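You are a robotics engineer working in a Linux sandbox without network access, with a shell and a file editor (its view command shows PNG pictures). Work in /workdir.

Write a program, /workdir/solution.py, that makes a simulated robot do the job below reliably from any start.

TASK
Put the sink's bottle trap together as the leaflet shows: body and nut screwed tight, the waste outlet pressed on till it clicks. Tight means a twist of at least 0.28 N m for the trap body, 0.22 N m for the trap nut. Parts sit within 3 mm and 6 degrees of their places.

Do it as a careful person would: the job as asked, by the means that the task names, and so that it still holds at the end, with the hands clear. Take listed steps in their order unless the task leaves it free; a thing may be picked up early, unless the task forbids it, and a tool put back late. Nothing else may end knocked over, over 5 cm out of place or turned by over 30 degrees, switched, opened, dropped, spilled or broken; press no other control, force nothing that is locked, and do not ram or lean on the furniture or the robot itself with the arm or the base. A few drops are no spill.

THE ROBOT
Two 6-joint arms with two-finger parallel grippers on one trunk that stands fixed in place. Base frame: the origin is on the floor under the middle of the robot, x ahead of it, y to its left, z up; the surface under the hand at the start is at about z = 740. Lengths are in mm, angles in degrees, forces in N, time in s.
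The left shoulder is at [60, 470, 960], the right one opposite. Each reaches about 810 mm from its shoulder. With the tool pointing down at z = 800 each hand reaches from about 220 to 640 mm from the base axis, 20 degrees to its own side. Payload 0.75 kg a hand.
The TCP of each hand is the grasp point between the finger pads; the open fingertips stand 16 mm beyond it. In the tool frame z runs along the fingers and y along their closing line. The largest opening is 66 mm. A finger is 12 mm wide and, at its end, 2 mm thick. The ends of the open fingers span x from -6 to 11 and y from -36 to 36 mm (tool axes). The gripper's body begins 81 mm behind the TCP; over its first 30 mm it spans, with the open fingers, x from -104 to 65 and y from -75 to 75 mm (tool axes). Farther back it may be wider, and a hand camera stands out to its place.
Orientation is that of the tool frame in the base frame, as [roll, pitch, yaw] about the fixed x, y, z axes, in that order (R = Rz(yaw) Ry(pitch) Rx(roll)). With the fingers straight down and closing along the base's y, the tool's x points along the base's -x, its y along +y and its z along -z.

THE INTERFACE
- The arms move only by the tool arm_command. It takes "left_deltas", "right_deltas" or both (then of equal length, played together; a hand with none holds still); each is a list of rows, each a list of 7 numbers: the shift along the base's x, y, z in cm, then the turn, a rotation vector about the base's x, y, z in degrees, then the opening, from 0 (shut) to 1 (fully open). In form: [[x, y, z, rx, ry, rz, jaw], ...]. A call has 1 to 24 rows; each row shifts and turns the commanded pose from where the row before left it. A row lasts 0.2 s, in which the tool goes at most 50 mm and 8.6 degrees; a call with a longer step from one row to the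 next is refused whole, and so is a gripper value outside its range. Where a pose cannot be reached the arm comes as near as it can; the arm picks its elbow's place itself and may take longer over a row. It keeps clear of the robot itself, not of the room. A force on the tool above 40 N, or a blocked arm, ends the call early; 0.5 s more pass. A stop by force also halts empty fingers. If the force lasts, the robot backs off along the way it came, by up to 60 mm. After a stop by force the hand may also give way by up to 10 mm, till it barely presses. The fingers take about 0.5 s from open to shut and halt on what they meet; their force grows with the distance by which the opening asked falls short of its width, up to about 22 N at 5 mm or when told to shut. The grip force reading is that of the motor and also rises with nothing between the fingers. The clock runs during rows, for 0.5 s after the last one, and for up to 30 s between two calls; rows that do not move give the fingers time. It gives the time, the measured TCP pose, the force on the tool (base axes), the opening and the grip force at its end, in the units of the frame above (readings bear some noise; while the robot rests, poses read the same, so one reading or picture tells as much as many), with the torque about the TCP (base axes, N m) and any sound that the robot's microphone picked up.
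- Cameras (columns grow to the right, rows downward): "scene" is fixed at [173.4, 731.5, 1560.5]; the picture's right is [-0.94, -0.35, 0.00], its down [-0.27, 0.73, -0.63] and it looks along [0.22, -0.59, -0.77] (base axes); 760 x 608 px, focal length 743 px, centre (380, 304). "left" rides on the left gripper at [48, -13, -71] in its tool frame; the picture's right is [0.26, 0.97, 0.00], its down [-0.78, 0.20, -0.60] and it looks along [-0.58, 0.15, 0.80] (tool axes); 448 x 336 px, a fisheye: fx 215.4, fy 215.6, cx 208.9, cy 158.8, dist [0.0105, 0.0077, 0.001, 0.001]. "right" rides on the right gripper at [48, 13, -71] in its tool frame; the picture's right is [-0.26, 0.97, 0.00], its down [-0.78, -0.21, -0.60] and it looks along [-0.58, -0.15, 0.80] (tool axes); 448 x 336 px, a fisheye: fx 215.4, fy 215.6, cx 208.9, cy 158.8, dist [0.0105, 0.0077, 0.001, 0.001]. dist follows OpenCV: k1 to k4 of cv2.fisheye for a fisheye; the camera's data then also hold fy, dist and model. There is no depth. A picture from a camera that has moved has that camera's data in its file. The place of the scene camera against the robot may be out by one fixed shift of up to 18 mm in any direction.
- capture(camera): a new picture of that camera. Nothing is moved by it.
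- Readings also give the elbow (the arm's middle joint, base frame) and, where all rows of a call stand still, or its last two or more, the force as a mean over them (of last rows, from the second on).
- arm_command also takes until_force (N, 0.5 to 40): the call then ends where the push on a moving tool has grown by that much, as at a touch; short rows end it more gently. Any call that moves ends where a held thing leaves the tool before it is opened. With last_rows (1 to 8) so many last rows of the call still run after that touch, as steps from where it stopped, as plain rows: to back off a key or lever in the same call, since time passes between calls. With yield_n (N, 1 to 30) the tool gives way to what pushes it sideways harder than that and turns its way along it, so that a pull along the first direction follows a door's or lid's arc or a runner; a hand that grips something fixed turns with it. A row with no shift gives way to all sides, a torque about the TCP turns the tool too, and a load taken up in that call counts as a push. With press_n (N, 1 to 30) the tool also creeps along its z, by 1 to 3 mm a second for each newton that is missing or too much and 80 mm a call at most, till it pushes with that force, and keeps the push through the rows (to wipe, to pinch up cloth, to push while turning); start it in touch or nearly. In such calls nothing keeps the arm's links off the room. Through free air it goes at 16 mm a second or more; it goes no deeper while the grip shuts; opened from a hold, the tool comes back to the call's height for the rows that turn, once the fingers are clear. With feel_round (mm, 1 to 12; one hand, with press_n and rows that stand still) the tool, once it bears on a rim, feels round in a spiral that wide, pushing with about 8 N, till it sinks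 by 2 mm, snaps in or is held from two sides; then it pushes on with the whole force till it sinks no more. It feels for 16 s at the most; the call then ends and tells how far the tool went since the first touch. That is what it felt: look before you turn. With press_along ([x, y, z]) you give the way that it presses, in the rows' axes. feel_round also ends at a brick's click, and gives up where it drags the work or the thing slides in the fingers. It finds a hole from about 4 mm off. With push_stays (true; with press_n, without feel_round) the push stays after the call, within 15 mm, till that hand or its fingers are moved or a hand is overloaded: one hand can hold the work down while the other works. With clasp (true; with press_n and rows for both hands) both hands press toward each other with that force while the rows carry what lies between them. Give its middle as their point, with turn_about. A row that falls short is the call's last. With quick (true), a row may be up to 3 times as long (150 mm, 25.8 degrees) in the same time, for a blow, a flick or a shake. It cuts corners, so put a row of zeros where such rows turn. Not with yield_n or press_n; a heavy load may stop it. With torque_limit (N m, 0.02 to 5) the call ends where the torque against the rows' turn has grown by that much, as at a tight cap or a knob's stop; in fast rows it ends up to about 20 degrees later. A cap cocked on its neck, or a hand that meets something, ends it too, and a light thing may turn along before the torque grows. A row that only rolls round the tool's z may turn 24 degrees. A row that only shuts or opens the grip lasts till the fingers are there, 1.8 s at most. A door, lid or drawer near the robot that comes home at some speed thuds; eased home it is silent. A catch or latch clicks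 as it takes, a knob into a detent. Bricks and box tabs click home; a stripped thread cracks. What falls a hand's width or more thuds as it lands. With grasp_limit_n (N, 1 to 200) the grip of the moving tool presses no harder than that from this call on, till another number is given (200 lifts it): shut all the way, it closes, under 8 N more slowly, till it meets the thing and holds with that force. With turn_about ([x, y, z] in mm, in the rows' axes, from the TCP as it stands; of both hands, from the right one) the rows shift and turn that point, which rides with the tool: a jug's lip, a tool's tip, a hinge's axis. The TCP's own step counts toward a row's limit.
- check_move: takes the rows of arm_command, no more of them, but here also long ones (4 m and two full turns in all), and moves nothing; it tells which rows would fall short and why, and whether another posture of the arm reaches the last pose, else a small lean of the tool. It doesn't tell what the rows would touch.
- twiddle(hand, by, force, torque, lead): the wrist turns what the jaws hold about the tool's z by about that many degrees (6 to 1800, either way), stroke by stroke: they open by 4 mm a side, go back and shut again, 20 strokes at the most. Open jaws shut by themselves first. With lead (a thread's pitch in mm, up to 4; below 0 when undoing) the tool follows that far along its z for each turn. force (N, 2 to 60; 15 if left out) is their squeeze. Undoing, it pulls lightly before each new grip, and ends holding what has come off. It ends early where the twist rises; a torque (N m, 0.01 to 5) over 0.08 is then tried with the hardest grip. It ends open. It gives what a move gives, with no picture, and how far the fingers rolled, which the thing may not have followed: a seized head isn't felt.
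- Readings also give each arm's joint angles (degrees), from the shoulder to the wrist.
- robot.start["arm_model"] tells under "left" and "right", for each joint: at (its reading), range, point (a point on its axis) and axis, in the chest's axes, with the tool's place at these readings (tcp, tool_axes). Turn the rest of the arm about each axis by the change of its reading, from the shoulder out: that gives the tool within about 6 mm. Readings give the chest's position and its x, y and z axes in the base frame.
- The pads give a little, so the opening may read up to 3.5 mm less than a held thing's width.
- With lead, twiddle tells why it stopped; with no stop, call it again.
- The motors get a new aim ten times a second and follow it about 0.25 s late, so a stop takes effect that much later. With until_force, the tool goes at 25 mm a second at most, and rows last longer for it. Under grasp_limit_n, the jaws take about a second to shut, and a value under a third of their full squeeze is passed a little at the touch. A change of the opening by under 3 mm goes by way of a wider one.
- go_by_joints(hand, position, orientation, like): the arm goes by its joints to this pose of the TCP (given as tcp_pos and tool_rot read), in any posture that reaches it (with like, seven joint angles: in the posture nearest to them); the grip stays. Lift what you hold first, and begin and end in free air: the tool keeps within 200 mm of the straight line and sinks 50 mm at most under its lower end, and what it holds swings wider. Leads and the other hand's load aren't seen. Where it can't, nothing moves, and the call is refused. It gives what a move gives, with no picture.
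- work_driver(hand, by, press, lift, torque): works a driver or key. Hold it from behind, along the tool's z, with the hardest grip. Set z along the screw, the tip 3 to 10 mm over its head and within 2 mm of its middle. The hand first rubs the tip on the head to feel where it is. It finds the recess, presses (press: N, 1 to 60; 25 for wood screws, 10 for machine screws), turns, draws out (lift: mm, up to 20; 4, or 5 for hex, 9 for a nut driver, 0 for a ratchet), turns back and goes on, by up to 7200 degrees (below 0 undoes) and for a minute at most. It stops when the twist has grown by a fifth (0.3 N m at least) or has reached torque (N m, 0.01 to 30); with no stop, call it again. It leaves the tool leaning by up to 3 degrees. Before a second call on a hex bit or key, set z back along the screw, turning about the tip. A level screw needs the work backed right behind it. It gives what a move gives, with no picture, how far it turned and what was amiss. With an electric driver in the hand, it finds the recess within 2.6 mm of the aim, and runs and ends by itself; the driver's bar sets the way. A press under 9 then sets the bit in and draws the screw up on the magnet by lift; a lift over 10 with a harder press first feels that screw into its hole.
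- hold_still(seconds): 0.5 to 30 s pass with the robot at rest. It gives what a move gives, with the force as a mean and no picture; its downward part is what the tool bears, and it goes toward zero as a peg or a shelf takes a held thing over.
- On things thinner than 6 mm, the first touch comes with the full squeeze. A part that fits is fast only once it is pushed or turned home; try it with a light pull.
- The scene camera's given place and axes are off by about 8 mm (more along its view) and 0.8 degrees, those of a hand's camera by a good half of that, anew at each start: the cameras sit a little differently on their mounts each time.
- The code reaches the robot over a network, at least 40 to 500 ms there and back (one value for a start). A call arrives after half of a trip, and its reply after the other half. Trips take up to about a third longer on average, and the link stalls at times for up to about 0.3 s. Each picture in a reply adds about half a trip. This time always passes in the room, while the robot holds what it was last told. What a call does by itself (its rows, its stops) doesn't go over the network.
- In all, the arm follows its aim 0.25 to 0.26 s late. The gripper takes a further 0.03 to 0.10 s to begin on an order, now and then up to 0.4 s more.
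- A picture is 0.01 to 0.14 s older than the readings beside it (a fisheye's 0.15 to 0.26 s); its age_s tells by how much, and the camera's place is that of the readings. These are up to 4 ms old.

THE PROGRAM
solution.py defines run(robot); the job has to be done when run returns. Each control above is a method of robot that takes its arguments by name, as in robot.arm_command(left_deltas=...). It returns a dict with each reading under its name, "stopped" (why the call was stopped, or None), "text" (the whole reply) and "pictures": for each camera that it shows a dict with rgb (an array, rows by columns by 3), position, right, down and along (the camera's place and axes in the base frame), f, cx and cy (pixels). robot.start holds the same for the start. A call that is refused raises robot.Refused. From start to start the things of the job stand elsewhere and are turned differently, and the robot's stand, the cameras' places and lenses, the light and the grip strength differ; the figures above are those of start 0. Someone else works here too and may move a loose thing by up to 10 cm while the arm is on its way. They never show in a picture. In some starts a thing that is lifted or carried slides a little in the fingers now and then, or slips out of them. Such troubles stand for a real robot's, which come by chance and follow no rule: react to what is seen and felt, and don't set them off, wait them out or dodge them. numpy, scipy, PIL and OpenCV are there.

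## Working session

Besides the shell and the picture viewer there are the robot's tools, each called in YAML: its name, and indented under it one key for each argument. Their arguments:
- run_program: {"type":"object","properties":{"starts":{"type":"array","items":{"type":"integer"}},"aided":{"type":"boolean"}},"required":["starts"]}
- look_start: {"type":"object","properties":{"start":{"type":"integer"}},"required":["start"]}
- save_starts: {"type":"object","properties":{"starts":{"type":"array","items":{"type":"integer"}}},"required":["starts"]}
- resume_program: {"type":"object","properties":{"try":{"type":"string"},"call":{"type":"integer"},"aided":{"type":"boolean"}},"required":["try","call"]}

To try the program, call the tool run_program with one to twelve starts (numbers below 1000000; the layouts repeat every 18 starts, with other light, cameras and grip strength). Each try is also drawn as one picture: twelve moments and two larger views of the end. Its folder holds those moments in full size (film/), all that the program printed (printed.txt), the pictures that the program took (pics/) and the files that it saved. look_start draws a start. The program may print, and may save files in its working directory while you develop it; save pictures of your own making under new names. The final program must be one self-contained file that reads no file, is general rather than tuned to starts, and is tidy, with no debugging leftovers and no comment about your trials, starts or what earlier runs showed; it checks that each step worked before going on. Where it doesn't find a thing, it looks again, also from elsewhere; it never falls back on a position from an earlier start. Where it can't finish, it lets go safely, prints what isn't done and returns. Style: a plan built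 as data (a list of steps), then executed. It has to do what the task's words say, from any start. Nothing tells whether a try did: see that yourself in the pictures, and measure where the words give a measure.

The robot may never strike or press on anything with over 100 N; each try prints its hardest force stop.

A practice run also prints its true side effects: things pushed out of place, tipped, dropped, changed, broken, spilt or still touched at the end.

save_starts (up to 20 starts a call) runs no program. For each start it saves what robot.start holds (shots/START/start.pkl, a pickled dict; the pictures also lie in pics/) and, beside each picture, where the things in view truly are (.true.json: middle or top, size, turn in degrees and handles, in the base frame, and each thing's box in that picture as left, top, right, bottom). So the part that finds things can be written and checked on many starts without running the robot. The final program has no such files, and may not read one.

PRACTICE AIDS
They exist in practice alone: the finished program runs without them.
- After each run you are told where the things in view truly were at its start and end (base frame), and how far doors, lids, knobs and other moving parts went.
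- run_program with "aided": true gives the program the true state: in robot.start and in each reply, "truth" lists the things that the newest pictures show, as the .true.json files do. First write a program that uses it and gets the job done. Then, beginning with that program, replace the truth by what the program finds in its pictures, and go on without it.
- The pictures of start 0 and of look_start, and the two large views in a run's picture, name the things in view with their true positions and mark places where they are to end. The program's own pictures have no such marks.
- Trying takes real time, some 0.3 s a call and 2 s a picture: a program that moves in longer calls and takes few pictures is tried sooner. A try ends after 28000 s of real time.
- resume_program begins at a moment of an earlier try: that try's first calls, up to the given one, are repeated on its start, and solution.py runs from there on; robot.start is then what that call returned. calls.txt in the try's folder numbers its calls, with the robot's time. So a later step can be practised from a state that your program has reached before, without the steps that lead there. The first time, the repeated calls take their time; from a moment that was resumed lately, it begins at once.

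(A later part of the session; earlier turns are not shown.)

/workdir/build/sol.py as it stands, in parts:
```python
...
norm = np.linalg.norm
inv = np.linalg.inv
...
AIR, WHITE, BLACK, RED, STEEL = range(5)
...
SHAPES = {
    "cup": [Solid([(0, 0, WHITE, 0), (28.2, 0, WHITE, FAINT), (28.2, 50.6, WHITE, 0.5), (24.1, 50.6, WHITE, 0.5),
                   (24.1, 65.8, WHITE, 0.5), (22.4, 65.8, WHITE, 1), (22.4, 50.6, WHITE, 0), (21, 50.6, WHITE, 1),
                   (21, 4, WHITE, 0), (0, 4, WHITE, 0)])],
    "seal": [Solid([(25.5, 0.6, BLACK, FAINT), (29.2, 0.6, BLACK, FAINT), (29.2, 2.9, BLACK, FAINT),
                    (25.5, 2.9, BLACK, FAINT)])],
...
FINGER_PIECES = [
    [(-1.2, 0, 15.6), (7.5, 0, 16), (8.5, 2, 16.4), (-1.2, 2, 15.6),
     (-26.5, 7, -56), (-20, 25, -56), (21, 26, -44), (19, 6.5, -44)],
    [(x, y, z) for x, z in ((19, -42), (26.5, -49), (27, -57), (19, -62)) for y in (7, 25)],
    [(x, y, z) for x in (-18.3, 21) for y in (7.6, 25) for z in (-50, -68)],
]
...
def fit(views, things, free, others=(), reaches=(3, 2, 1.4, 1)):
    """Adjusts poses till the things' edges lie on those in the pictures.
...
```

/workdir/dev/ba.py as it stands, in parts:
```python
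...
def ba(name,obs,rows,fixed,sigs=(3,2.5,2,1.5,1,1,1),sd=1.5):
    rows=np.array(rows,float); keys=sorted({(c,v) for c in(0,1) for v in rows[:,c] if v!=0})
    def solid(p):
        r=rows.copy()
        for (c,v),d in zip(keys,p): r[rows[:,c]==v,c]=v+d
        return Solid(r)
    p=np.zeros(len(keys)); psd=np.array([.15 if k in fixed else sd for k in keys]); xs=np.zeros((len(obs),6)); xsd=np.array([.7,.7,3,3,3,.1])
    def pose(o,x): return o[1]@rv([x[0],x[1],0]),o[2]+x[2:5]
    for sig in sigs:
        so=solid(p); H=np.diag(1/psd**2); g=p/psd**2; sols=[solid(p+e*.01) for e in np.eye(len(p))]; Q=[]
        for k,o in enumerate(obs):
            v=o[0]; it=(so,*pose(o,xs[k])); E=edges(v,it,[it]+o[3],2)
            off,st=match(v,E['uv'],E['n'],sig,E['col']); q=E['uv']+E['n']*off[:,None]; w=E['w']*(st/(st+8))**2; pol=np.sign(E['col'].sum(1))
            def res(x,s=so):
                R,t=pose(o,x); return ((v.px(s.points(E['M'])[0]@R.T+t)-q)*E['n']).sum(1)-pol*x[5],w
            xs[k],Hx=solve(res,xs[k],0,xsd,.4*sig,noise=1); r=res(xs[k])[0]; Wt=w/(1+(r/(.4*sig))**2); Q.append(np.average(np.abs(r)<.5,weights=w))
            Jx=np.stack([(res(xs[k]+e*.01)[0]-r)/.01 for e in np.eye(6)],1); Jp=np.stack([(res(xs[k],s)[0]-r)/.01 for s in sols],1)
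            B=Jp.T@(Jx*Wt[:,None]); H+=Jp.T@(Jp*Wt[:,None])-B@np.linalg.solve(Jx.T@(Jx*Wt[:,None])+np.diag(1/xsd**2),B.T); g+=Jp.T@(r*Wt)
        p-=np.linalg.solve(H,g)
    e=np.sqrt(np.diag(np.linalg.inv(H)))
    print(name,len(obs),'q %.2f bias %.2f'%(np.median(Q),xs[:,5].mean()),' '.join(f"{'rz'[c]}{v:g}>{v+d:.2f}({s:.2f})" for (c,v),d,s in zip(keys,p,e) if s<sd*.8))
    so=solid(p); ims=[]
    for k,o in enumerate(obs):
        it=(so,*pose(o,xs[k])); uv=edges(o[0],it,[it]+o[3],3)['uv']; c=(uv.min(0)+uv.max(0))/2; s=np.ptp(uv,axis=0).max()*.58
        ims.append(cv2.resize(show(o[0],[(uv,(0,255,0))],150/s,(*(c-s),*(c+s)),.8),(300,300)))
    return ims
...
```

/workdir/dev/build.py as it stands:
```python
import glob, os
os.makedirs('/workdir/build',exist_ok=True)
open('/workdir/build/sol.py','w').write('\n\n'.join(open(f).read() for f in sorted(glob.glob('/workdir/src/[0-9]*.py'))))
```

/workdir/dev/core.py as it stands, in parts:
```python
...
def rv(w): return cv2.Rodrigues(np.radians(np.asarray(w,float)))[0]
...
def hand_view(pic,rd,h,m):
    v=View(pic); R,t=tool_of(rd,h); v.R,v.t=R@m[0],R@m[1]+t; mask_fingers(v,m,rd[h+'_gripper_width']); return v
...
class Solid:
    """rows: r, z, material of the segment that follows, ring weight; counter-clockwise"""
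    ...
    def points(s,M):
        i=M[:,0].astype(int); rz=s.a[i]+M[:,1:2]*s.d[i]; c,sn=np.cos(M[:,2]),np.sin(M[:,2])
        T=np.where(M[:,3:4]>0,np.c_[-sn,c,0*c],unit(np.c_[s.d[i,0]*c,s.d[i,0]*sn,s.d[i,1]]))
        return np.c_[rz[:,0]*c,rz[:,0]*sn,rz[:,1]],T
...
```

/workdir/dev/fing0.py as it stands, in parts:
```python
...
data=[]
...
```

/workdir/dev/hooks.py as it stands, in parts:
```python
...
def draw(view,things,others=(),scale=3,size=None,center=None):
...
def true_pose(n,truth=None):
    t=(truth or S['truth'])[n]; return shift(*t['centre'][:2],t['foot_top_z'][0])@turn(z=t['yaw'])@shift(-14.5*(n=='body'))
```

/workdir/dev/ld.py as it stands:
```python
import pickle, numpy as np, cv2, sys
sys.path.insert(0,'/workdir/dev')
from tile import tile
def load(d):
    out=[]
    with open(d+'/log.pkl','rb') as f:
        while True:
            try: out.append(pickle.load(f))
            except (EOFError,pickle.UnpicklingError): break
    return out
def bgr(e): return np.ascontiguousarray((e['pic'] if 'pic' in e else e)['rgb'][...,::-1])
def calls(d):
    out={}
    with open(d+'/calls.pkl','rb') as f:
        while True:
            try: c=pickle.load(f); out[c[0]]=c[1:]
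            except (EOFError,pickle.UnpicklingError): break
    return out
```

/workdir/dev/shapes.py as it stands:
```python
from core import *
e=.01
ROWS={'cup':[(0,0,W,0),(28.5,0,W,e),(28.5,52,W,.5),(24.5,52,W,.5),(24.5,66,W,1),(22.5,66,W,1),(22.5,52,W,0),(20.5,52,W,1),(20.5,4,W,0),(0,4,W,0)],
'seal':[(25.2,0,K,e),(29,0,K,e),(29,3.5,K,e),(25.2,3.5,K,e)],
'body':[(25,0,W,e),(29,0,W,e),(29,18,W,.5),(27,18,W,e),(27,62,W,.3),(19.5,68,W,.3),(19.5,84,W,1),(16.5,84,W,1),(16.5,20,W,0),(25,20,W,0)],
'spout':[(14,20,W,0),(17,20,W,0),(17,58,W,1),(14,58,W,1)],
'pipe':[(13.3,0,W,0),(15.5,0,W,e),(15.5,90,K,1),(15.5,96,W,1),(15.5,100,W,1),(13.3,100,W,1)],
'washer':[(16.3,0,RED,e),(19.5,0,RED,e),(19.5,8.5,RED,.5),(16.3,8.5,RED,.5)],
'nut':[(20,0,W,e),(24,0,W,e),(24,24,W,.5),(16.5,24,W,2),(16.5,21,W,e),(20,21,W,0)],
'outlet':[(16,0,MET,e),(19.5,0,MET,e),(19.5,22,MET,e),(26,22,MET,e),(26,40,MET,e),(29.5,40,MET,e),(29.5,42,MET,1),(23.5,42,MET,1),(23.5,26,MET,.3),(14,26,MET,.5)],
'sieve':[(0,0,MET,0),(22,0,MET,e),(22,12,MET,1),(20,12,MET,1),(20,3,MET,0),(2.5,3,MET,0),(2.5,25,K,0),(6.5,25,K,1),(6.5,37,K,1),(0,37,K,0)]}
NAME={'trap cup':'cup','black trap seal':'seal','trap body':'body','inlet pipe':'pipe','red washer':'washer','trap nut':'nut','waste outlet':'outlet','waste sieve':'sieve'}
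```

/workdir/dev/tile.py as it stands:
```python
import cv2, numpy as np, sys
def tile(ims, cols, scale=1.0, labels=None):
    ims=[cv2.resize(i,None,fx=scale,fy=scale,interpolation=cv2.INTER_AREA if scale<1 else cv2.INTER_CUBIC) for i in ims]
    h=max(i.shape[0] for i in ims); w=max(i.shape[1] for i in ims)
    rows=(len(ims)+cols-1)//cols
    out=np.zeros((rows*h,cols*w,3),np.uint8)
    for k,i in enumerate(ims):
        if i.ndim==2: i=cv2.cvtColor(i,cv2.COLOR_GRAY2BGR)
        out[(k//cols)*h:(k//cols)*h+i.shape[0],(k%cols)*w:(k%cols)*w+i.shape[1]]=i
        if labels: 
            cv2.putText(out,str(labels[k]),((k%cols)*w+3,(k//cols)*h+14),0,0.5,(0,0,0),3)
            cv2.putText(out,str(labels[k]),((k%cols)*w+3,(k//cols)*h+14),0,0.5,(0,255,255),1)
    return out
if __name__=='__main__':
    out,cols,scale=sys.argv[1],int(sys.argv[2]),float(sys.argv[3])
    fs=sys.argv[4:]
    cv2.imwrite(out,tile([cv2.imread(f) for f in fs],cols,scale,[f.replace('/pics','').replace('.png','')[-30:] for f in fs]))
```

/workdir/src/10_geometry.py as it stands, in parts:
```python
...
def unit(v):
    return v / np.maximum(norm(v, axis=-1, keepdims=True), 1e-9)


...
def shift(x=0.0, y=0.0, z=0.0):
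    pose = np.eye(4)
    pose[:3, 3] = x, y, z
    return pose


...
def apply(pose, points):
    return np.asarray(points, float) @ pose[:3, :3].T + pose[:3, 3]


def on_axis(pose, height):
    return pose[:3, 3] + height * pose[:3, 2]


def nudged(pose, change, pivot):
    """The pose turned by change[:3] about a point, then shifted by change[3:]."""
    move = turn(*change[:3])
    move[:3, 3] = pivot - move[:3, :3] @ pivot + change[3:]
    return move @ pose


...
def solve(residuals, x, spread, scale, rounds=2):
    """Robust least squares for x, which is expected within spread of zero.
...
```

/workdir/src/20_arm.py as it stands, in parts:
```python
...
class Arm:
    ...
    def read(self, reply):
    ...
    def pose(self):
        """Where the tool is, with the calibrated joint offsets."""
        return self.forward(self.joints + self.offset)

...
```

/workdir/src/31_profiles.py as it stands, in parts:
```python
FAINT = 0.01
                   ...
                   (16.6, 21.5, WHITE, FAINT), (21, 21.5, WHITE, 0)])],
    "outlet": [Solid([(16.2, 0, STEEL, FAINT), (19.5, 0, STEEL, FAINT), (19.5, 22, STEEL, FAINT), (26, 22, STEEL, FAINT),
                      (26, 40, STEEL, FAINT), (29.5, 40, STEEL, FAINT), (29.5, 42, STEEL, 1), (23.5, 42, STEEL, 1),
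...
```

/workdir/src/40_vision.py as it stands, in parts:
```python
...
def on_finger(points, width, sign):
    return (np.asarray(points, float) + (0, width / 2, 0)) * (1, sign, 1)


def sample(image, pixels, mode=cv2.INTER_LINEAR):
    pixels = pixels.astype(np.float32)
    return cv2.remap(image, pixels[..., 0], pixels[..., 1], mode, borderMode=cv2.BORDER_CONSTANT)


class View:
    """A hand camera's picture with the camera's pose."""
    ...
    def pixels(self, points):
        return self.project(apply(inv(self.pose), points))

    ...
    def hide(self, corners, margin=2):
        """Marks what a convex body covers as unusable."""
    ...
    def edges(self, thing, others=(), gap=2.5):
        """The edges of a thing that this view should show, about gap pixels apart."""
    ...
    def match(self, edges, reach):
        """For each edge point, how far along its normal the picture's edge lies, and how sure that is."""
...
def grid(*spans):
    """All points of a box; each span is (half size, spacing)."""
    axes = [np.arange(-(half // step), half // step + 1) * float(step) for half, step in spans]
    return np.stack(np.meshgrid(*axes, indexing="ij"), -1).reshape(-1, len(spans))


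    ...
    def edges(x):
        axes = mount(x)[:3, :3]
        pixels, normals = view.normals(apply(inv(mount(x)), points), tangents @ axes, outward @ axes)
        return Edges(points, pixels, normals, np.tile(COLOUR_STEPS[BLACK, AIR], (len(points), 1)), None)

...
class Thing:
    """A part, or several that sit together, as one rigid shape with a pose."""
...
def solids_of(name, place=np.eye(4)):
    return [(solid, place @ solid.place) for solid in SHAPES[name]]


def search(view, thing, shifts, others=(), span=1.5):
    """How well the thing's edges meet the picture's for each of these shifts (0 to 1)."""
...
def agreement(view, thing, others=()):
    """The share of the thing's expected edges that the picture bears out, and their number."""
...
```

View /workdir/view/a.png

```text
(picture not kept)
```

View /workdir/view/b.png

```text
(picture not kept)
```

```bash
cd /workdir
rm -f view/*; python3 - <<'E'
import sys; sys.path.insert(0,'dev')
from hooks import *
from ld import *
ims=[]
for s,n in ((2,'outlet'),(14,'outlet'),(14,'sieve'),(2,'washer')):
    L=[e for e in load(f'runs/009_start{s}') if e['tag']=='side '+n]
    e=L[0]; v=View(e['pic']); v.pose=e['pose']
    h='left' if e['cam']=='right' else 'right'
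    P=e['tools'][h]@e['grip'][n]
    d=unit(np.cross(P[:3,2],v.pose[:3,3]-P[:3,3]))
    k=8
    X,Z=np.meshgrid(np.arange(-36,36,1/k),np.arange(48,-10,-1/k))
    im=sample(v.image[...,:3].copy(),v.pixels(P[:3,3]+X[...,None]*d+Z[...,None]*P[:3,2]),cv2.INTER_CUBIC)
    im=np.clip((im/255).clip(0,1)**.8*255,0,255).astype(np.uint8)[...,::-1].copy()
    for x in range(-30,31,10):
        for z in range(0,41,10): cv2.circle(im,((x+36)*k,(48-z)*k),1,(0,255,0),-1)
    ims.append(im); print(n,apply(inv(P),v.pose[:3,3]))
cv2.imwrite('view/a.png',tile(ims,2))
E
```

```text
outlet [ -68.9 -125.9    3.3]
outlet [ -73.4 -122.3   -3.1]
sieve [ 100.8 -101.2   -4.6]
washer [-139.3   37.8  -10.3]
```

View /workdir/view/a.png

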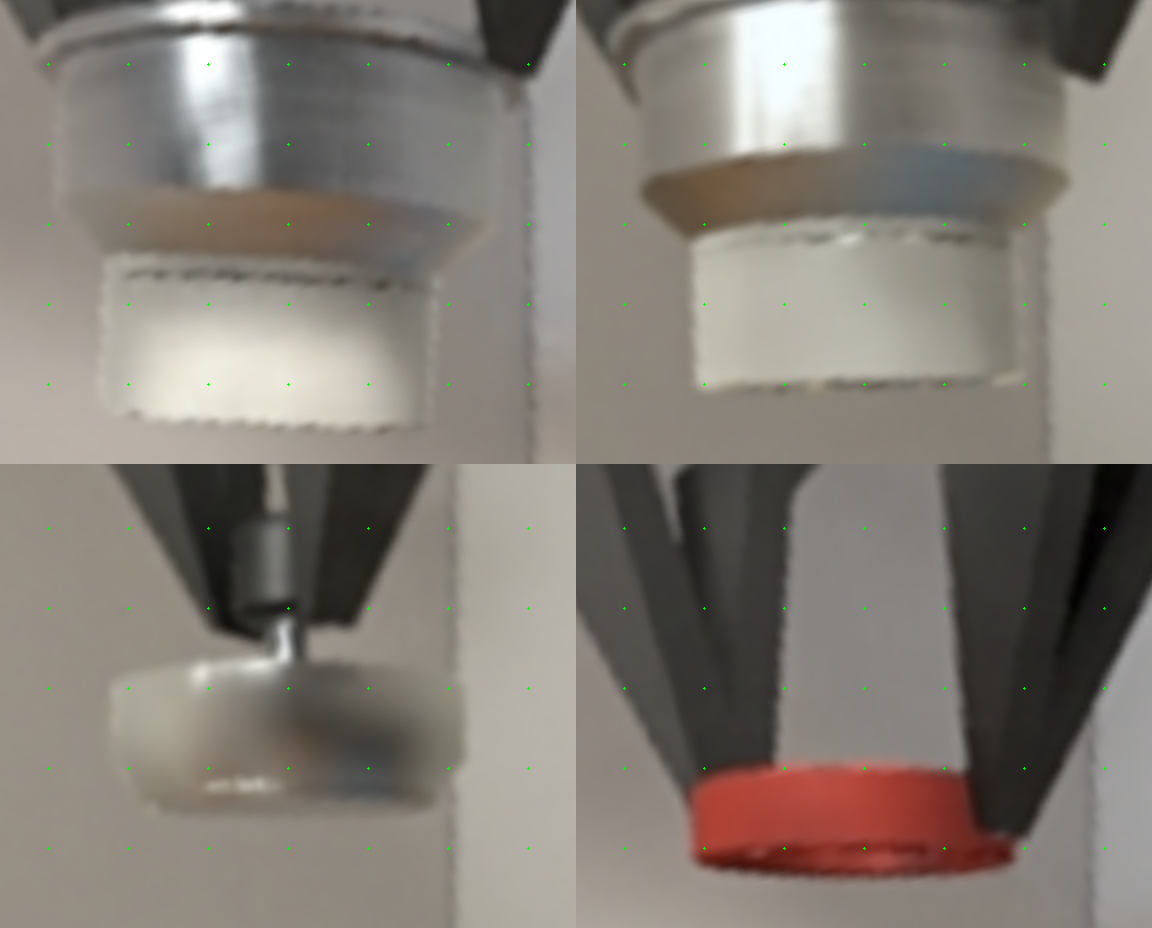

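```bash
cd /workdir && sed -n 1,44p dev/t1.py | cut -c1-220 | grep -n "pickle.dump\|out.append\|res\[" ; sed -n 1,14p dev/ba.py | cut -c1-240; grep -n "class View" -A14 dev/core.py | cut -c1-200
```

```text
10:        if k=='body': p=p-R[:,0]*14.5; out.append(('spout',R@rv([0,90,0]),p+[0,0,spz]))
11:        out.append((k,R,p))
42:            out.append((e,m[h],x,q)); ims.append(show(v,[(uv,(0,255,0)),(np.argwhere(cv2.Canny(v.ok.astype(np.uint8)*255,50,100))[::4,::-1],(255,0,255))],2))
43:        pickle.dump(out,open(f'dev/fit_{d}.pkl','wb'))
import sys; sys.path.insert(0,'/workdir/dev')
from ld import *; from shapes import *
np.set_printoptions(suppress=True,linewidth=170,precision=2)
def ba(name,obs,rows,fixed,sigs=(3,2.5,2,1.5,1,1,1),sd=1.5):
    rows=np.array(rows,float); keys=sorted({(c,v) for c in(0,1) for v in rows[:,c] if v!=0})
    def solid(p):
        r=rows.copy()
        for (c,v),d in zip(keys,p): r[rows[:,c]==v,c]=v+d
        return Solid(r)
    p=np.zeros(len(keys)); psd=np.array([.15 if k in fixed else sd for k in keys]); xs=np.zeros((len(obs),6)); xsd=np.array([.7,.7,3,3,3,.1])
    def pose(o,x): return o[1]@rv([x[0],x[1],0]),o[2]+x[2:5]
    for sig in sigs:
        so=solid(p); H=np.diag(1/psd**2); g=p/psd**2; sols=[solid(p+e*.01) for e in np.eye(len(p))]; Q=[]
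        for k,o in enumerate(obs):
7:class View:
8-    def __init__(s,pic):
9-        s.rgb=pic['rgb']; s.f=np.array([pic['f'],pic.get('fy',pic['f'])]); s.c=np.array([pic['cx'],pic['cy']]); s.k=pic.get('dist')
10-        U,_,V=np.linalg.svd(np.array([pic['right'],pic['down'],pic['along']]).T); s.R=U@V; s.t=np.array(pic['position'],float)
11-        im=cv2.GaussianBlur(s.rgb.astype(np.float32),(0,0),0.6); im=np.dstack([im,im.min(2)])
12-        s.im=im; s.gx=cv2.Scharr(im,-1,1,0)/32; s.gy=cv2.Scharr(im,-1,0,1)/32
13-        h,w=im.shape[:2]; v,u=np.mgrid[:h,:w]
14-        s.ok=((np.hypot(u-s.c[0],v-s.c[1])<242)|(s.k is None))&(u>1)&(v>1)&(u<w-2)&(v<h-2)
15-    def px(s,C):
16-        if s.k is None: return s.c+s.f*C[...,:2]/C[...,2:]
17-        r=np.maximum(np.hypot(C[...,0],C[...,1]),1e-9); a=np.arctan2(r,C[...,2]); b=a*a; k=s.k
18-        return s.c+s.f*C[...,:2]*(a*(1+b*(k[0]+b*(k[1]+b*(k[2]+b*k[3]))))/r)[...,None]
19-    def ray(s,uv):
20-        m=(np.asarray(uv,float)-s.c)/s.f; d=np.maximum(np.linalg.norm(m,axis=-1),1e-9); a=d; k=s.k
21-        for _ in range(6): b=a*a; a=d/(1+b*(k[0]+b*(k[1]+b*(k[2]+b*k[3]))))
```

```bash
cd /workdir && sed -n 12,44p dev/t1.py | cut -c1-260; python3 - <<'E'
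import pickle
o=pickle.load(open('/workdir/dev/fit_005_start2.pkl','rb')); print(len(o), o[0][0].keys()); print([(e['tag'],e['cam'],round(q,2)) for e,m,x,q in o])
E
```

```text
    return out
def cam(v,x,Wd): 
    R=rv(x[:3])@v.R; t=v.t+x[3:]; return [(SO[k],R.T@Q,(p-t)@R) for k,Q,p in Wd]
def fitcam(v,Wd,piv,x=None,span=6):
    x=np.zeros(6) if x is None else x.copy()
    pl=cam(v,x,Wd); E=[edges(v,it,pl) for it in pl]
    C=np.vstack([e['P']@it[1].T+it[2] for e,it in zip(E,pl)]); n=np.vstack([e['n'] for e in E]); col=np.vstack([e['col'] for e in E]); k=np.abs(col).sum(1)>-1
    C,n,col=C[k][::2],n[k][::2],col[k][::2]; im=cv2.GaussianBlur(v.im,(0,0),1.5); rng=np.random.default_rng(0); best=np.zeros(6)
    for sd in(span/2,span/3,span/5,.6,.3):
        G=rng.normal(size=(1500,6))*sd*[1,1,1,1,1,1]; G[:,3:]+=piv-Rot.from_rotvec(G[:,:3],degrees=True).apply(piv); G+=best; G[0]=best
        U=v.px(np.einsum('gnj,gjk->gnk',C[None]-G[:,None,3:],Rot.from_rotvec(G[:,:3],degrees=True).as_matrix()))
        df=sample(im,U+1.5*n)-sample(im,U-1.5*n); sc=(np.clip(np.where(np.abs(col).sum(1)>0,(df*col).sum(2),np.abs(df).mean(2)*.7),-5,25)*sample(v.ok.astype(np.float32),U)).sum(1); best=G[sc.argmax()]
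    R=rv(x[:3])@v.R; x=np.r_[vr(R@rv(best[:3])@v.R.T),x[3:]+R@best[3:]]
    for sig in(3,2,1.5,1,1):
        pl=cam(v,x,Wd); E=[edges(v,it,pl) for it in pl]
        X=np.vstack([e['P']@w[1].T+w[2] for e,w in zip(E,Wd)]); uv,n,col,w=[np.concatenate([e[k] for e in E]) for k in('uv','n','col','w')]
        off,st=match(v,uv,n,sig,col); q=uv+n*off[:,None]; w=w*(st/(st+8))**2
        x,H=solve(lambda x:(((v.px((X-v.t-x[3:])@(rv(x[:3])@v.R))-q)*n).sum(1),w),x,0,np.array([5]*3+[15]*3),.5*sig)
    return x,np.average(np.abs(off)<.7,weights=w),uv
if __name__=='__main__':
    res={}
    for d in sys.argv[1:]:
        L=load('runs/'+d); st=pickle.load(open(f"shots/{d.split('start')[1]}/start.pkl",'rb'))
        m={h:mount(View(st['pictures'][h]),st,h) for h in('left','right')}; ims=[]; out=[]
        for e in L:
            h=e['cam']
            if h=='scene' or e['tag'] in('jaw','gripper'): continue
            v=hand_view(e['pic'],e['read'],h,m[h]); x,q,uv=fitcam(v,world(e['truth']),-m[h][1]@m[h][0])
            R,t=tool_of(e['read'],h); dt=v.t+x[3:]+rv(x[:3])@(t-v.t)-t; qq=np.array(e['read'][h+'_joint angles']); A=rv([0,0,qq[0]*(1 if h=='left' else -1)])
            print(d[-2:],h[0],e['tag'][-11:].ljust(11),'%.2f'%q,'rot',(A@x[:3]).round(1),'tcp',(A@dt).round(1),qq[[1,3,4,5,6]].round(0))
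            out.append((e,m[h],x,q)); ims.append(show(v,[(uv,(0,255,0)),(np.argwhere(cv2.Canny(v.ok.astype(np.uint8)*255,50,100))[::4,::-1],(255,0,255))],2))
        pickle.dump(out,open(f'dev/fit_{d}.pkl','wb'))
    cv2.imwrite('view/a.png',tile([ims[i] for i in(1,5,11,-1)],2))
16 dict_keys(['cam', 'tag', 'pic', 'read', 'truth'])
[('trap cup low', 'left', np.float64(0.61)), ('trap cup side', 'left', np.float64(0.53)), ('black trap seal low', 'left', np.float64(0.73)), ('black trap seal side', 'left', np.float64(0.68)), ('trap body low', 'left', np.float64(0.8)), ('trap body side', 'left', np.float64(0.68)), ('trap nut low', 'left', np.float64(0.76)), ('trap nut side', 'left', np.float64(0.78)), ('inlet pipe low', 'right', np.float64(0.69)), ('inlet pipe side', 'right', np.float64(0.65)), ('red washer low', 'right', np.float64(0.72)), ('red washer side', 'right', np.float64(0.35)), ('waste sieve low', 'right', np.float64(0.74)), ('waste sieve side', 'right', np.float64(0.64)), ('waste outlet low', 'right', np.float64(0.56)), ('waste outlet side', 'right', np.float64(0.54))]
```

```bash
cd /workdir && cat > dev/mkdata.py <<'E'
import sys; sys.path.insert(0,'/workdir/dev')
import core
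from hooks import *
from ld import *
import glob
D=[]
for f in sorted(glob.glob('dev/fit_0*.pkl')):
    for e,m,x,q in pickle.load(open(f,'rb')):
        h=e['cam']; o=core.hand_view(e['pic'],e['read'],h,m); P=np.eye(4); P[:3,:3]=core.rv(x[:3])@o.R; P[:3,3]=o.t+x[3:]
        M=np.eye(4); M[:3,:3]=m[0]; M[:3,3]=m[1]
        v=View(e['pic']); v.pose=P; w=e['read'][h+'_gripper_width']
        for sg in(1,-1):
            for p in FINGER_PIECES: v.hide(apply(P@inv(M),on_finger(p,w,sg)))
        D.append(dict(run=f[8:-4],tag=e['tag'],cam=h,pic=e['pic'],pose=P,clear=v.clear,truth={t['name'].split()[-1]:t for t in e['truth']},alltruth=e['truth'],mount=M,read=e['read'],q=q))
pickle.dump(D,open('dev/data.pkl','wb')); print(len(D))
E
python3 dev/mkdata.py && mkdir -p old && mv dev/fit_0*.pkl dev/t[1-4].py dev/ba.py dev/shapes.py dev/fing0.py old/
cat >> dev/hooks.py <<'E'
def view_of(e):
    v=View(e['pic']); v.pose=e['pose'].copy(); v.clear=e['clear'].copy(); return v
E
python3 - <<'E'
import re
s=open('/workdir/src/31_profiles.py').read()
i=s.index('    "outlet"')
s=s[:i]+'''    "outlet": [Solid([(16.5, 0, WHITE, FAINT), (20, 0, WHITE, FAINT), (20, 17.6, STEEL, FAINT), (26.2, 24.2, STEEL, FAINT),
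                      (26.2, 39.6, STEEL, FAINT), (29.5, 39.6, STEEL, FAINT), (29.5, 41.7, STEEL, 0.5), (24.5, 41.8, STEEL, 1.5),
                      (23.5, 25.5, STEEL, 0.5), (17, 19, STEEL, 0.5), (11, 18.9, STEEL, 0.5), (11, 16.5, STEEL, FAINT), (16.5, 16.5, WHITE, 0)])],
    "sieve": [Solid([(0, 0, STEEL, 0), (18, 0, STEEL, FAINT), (21.6, 6.5, STEEL, FAINT), (22, 15.5, STEEL, 1), (20, 15.6, STEEL, 0.5), (19.8, 7, STEEL, 0),
                     (17, 3, STEEL, 0.5),
                     (2.2, 3, STEEL, 0), (2.2, 25, BLACK, 0), (6.5, 25, BLACK, 0.5), (6.5, 36.5, BLACK, 1), (0, 36.5, BLACK, 0)])],
}
'''
open('/workdir/src/31_profiles.py','w').write(s)
E
python3 dev/build.py; rm -f view/*; python3 - <<'E'
import sys; sys.path.insert(0,'dev')
from hooks import *
from ld import *
D=pickle.load(open('dev/data.pkl','rb'))
ims=[]
for n in('outlet','sieve'):
    for e in [e for e in D if n in e['tag'] and 'low' in e['tag']]+[[e for e in load(f'runs/009_start{s}') if e['tag']==n][-1] for s in(2,14)]:
        if n not in e['truth']: continue
        v=view_of(e); th=Thing(solids_of(n),true_pose(n,e['truth'])); sh=grid((6,1),(6,1),(0,1)); th.pose=shift(*sh[search(v,th,sh).argmax()])@th.pose
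        fit([v],[th],[(th,on_axis(th.pose,25),[1,1,1,3,3,2])]); d=norm(on_axis(th.pose,20)-v.pose[:3,3]); 
        ims.append(draw(v,[th],scale=round(d/(46 if n=='outlet' else 34),1),size=340))
cv2.imwrite('view/a.png',tile(ims,4))
E
```

```text
Traceback (most recent call last):
  File "/workdir/dev/mkdata.py", line 14, in <module>
    D.append(dict(run=f[8:-4],tag=e['tag'],cam=h,pic=e['pic'],pose=P,clear=v.clear,truth={t['name'].split()[-1]:t for t in e['truth']},alltruth=e['truth'],mount=M,read=e['read'],q=q))
                                                                                          ~^^^^^^^^
TypeError: string indices must be integers, not 'str'
Traceback (most recent call last):
  File "<stdin>", line 4, in <module>
FileNotFoundError: [Errno 2] No such file or directory: 'dev/data.pkl'
```

```bash
cd /workdir && sed -i "s/truth={t\['name'\].split()\[-1\]:t for t in e\['truth'\]}/truth={k.split()[-1]:t for k,t in e['truth'].items()}/" dev/mkdata.py && python3 dev/mkdata.py && mkdir -p old && mv dev/fit_0*.pkl dev/t[1-4].py dev/ba.py dev/shapes.py dev/fing0.py old/
cat > dev/t5.py <<'E'
import sys; sys.path.insert(0,'dev')
from hooks import *
from ld import *
D=pickle.load(open('dev/data.pkl','rb'))
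ims=[]
for n in sys.argv[1:]:
    for e in [e for e in D if n in e['tag'] and 'low' in e['tag']]+[[e for e in load(f'runs/009_start{s}') if e['tag']==n][-1] for s in(2,14)]:
        if n not in e['truth']: continue
        v=view_of(e); th=Thing(solids_of(n),true_pose(n,e['truth'])); sh=grid((6,1),(6,1),(0,1)); th.pose=shift(*sh[search(v,th,sh).argmax()])@th.pose
        fit([v],[th],[(th,on_axis(th.pose,25),[1,1,1,3,3,2])]); d=norm(on_axis(th.pose,20)-v.pose[:3,3]); 
        ims.append(draw(v,[th],scale=round(d/(1.56*SHAPES[n][0].radius),1),size=340))
cv2.imwrite('view/a.png',tile(ims,4))
E
python3 dev/t5.py outlet sieve; ls view
```

```text
128
a.png
```

View /workdir/view/a.png

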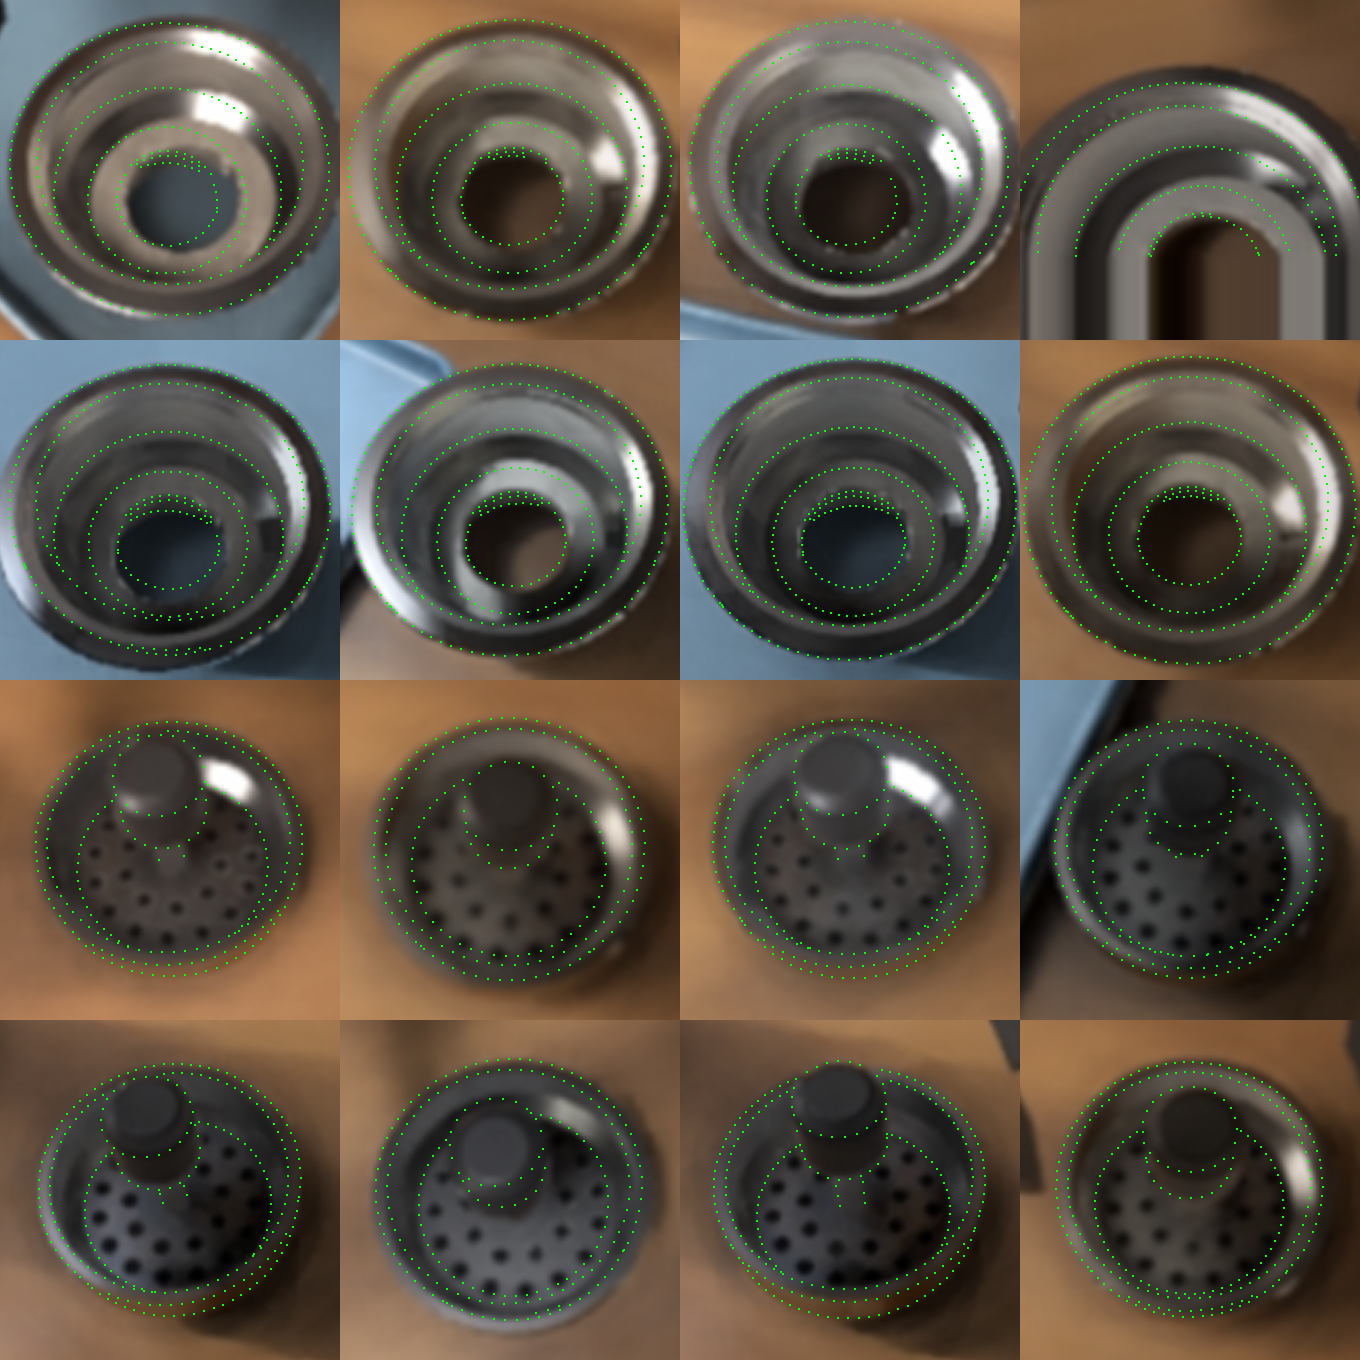

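```bash
cd /workdir && cat > dev/ba2.py <<'E'
import sys; sys.path.insert(0,'dev')
from hooks import *
from ld import *
D=pickle.load(open('dev/data.pkl','rb')); R9=[e for s in(2,14) for e in load(f'runs/009_start{s}')+load(f'runs/008_start{s}')]
def observations(n):
    O=[]
    for e in D+R9:
        if n not in e['tag'] or n not in e['truth']: continue
        v=view_of(e); sp=[.7,.7,.7,3,3,2]
        if e['tag'].startswith(('held','side')):
            h=e['cam'] if e['tag'].startswith('held') else {'left':'right','right':'left'}[e['cam']]
            P=e['tools'][h]@e['grip'][n]; sp=[1.5,1.5,2,3,3,3] if h!=e['cam'] else [1.5,1.5,2,1.5,1.5,1.5]
            if h!=e['cam'] and n in('cup','body','nut','pipe'): continue
            sh=grid((6,1),(6,1),(6,1)) if h!=e['cam'] else grid((3,.5),(3,.5),(2,1))
        else: P=true_pose(n,e['truth']); sh=grid((5,1),(5,1),(0,1))
        if norm(P[:3,3]-v.pose[:3,3])>230: continue
        th=Thing(solids_of(n),P); th.pose=shift(*sh[search(v,th,sh).argmax()])@th.pose
        O.append((v,th,th.pose.copy(),np.array(sp,float)))
    return O
def ba(n,fixed,sd=1.0):
    rows=SHAPES[n][0].profile.copy(); keys=sorted({(c,v) for c in(0,1) for v in rows[:,c] if v!=0}); O=observations(n)
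    B=np.array([[(rows[:,c]==v)*(c==k) for k in(0,1)] for c,v in keys],float).transpose(0,2,1)
    p=np.zeros(len(keys)); psd=np.array([.03 if k in fixed else sd for k in keys]); xs=np.zeros((len(O),6))
    for reach in(3,2.5,2,1.5,1.5,1,1,1):
        r=rows.copy(); r[:,:2]+=np.tensordot(p,B,1); so=Solid(r); SHAPES[n][0]=so; H=np.diag(psd**-2); g=p/psd**2; Q=[]; back=[]
        for k,(v,th,P0,sp) in enumerate(O):
            th.solids=solids_of(n); piv=on_axis(P0,so.middle); th.pose=nudged(P0,xs[k],piv); E=v.edges(th)
            if len(E.points)<20: back.append(None); continue
            off,sure=v.match(E,reach); Q.append(agreement(v,th)[0]); seen=E.pixels+E.normals*off[:,None]
            rz=np.c_[np.hypot(*E.points[:,:2].T),E.points[:,2]]; d=rz[:,None]-so.corners; u=np.clip((d*so.sides).sum(2)/(so.sides**2).sum(1),0,1); ds=norm(d-u[...,None]*so.sides,axis=2); i=ds.argmin(1); on=ds.min(1)<.01; u=u[np.arange(len(i)),i]
            res=lambda x,pts:((v.pixels(apply(nudged(P0,x,piv),pts))-seen)*E.normals).sum(1)
            r0=res(xs[k],E.points); Jx=np.stack([(res(xs[k]+.01*e,E.points)-r0)/.01 for e in np.eye(6)],1); rad=unit(E.points[:,:2]); Jp=[]
            for b in B:
                m=(b[i]*(1-u[:,None])+b[(i+1)%len(b)]*u[:,None])*on[:,None]; Jp.append((res(xs[k],E.points+.01*np.c_[rad*m[:,:1],m[:,1]])-r0)/.01)
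            Jp=np.array(Jp).T; w=E.weights*sure**2/(1+(r0/(.5*reach))**2)
            A=inv(Jx.T@(Jx*w[:,None])+np.diag(sp**-2)); C=Jx.T@(Jp*w[:,None]); gx=Jx.T@(w*r0)+xs[k]/sp**2
            H+=Jp.T@(Jp*w[:,None])-C.T@A@C; g+=Jp.T@(w*r0)-C.T@A@gx; back.append((A,C,gx))
        dp=-np.linalg.solve(H,g); p+=dp
        for k,b in enumerate(back):
            if b: xs[k]-=b[0]@(b[2]+b[1]@dp)
        if reach==3: q0=np.mean(Q)
    print(n,len(O),'q %.2f -> %.2f'%(q0,np.mean(Q)),'mean x',xs.mean(0)); print('  ',', '.join(f"{'rz'[c]}{v:g}>{v+d:.2f}({s:.2f})" for (c,v),d,s in zip(keys,p,np.sqrt(np.diag(inv(H))))))
FIX={'outlet':[(0,29.5)],'sieve':[(1,36.5)],'cup':[(1,65.8)],'nut':[(0,24.3)],'pipe':[(1,99.5)],'body':[(1,83.8)],'washer':[(1,.6)],'seal':[(1,.6)]}
if __name__=='__main__':
    for n in sys.argv[1:]: ba(n,FIX[n])
E
time python3 dev/ba2.py outlet sieve cup seal body pipe washer nut; grep shut runs/009_start*/dbg.txt | awk '{print $NF}' | tr '\n' ' '
```

```text
outlet 18 q 0.49 -> 0.61 mean x [-0.4 -0.2  0.  -0.2  0.  -0. ]
   r11>11.79(0.09), r16.5>17.27(0.23), r17>18.90(0.11), r20>19.90(0.18), r23.5>23.11(0.17), r24.5>24.90(0.07), r26.2>26.54(0.23), r29.5>29.50(0.03), z16.5>16.80(0.45), z17.6>17.85(0.23), z18.9>18.63(0.47), z19>19.16(0.42), z24.2>24.18(0.45), z25.5>24.25(0.47), z39.6>39.52(0.36), z41.7>41.55(0.26), z41.8>43.03(0.26)
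sieve 16 q 0.56 -> 0.66 mean x [-0.2 -0.  -0.   0.   0.3 -0.3]
   r2.2>2.45(0.17), r6.5>6.26(0.08), r17>17.07(0.17), r18>18.10(0.39), r19.8>19.80(1.00), r20>19.84(0.13), r21.6>21.48(0.16), r22>21.80(0.11), z3>3.18(0.49), z6.5>6.10(0.58), z7>7.00(1.00), z15.5>16.04(0.20), z15.6>16.35(0.25), z25>25.40(0.26), z36.5>36.50(0.03)
cup 14 q 0.57 -> 0.80 mean x [-0.1 -0.3 -0.   0.3 -0.5 -0.2]
   r21>21.62(0.14), r22.4>21.85(0.12), r24.1>24.43(0.13), r28.2>29.19(0.15), z4>4.00(1.00), z50.6>50.27(0.18), z65.8>65.80(0.03)
seal 18 q 0.81 -> 0.92 mean x [-0.   0.3  0.   0.1 -0.1 -0.1]
   r25.5>25.60(0.12), r29.2>29.24(0.14), z0.6>0.60(0.03), z2.9>2.99(0.09)
body 14 q 0.61 -> 0.81 mean x [-0.  -0.2 -0.1 -0.1 -0.2 -0.5]
   r16.4>16.36(0.05), r19>20.04(0.06), r25.4>25.65(0.67), r27>27.51(0.06), r28.6>29.55(0.11), z20>20.00(1.00), z21>20.90(0.67), z59.5>60.15(0.22), z67.7>68.65(0.36), z83.8>83.79(0.03)
pipe 14 q 0.73 -> 0.86 mean x [-0.1  0.1 -0.   0.3 -0.  -0.3]
   r13.6>13.62(0.09), r15.9>15.84(0.08), z89.2>88.65(0.16), z96.2>95.64(0.15), z99.5>99.50(0.03)
washer 18 q 0.72 -> 0.82 mean x [ 0.1  0.2 -0.  -0.   0.2 -0.1]
   r16.3>16.41(0.08), r19.7>19.82(0.10), z0.6>0.60(0.03), z8>7.81(0.14)
nut 14 q 0.76 -> 0.89 mean x [-0.   0.1 -0.  -0.2 -0.2  0.7]
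   r16.6>16.63(0.04), r21>20.82(0.11), r24.3>24.31(0.03), z21.5>21.61(0.91), z23.8>23.21(0.18)
12.7 59.1 38.5 47.9 31.0 38.7 56.7 12.6 58.8 38.1 47.3 30.7 39.0 57.0 
real	0m8.687s
user	0m8.227s
sys	0m0.368s
```

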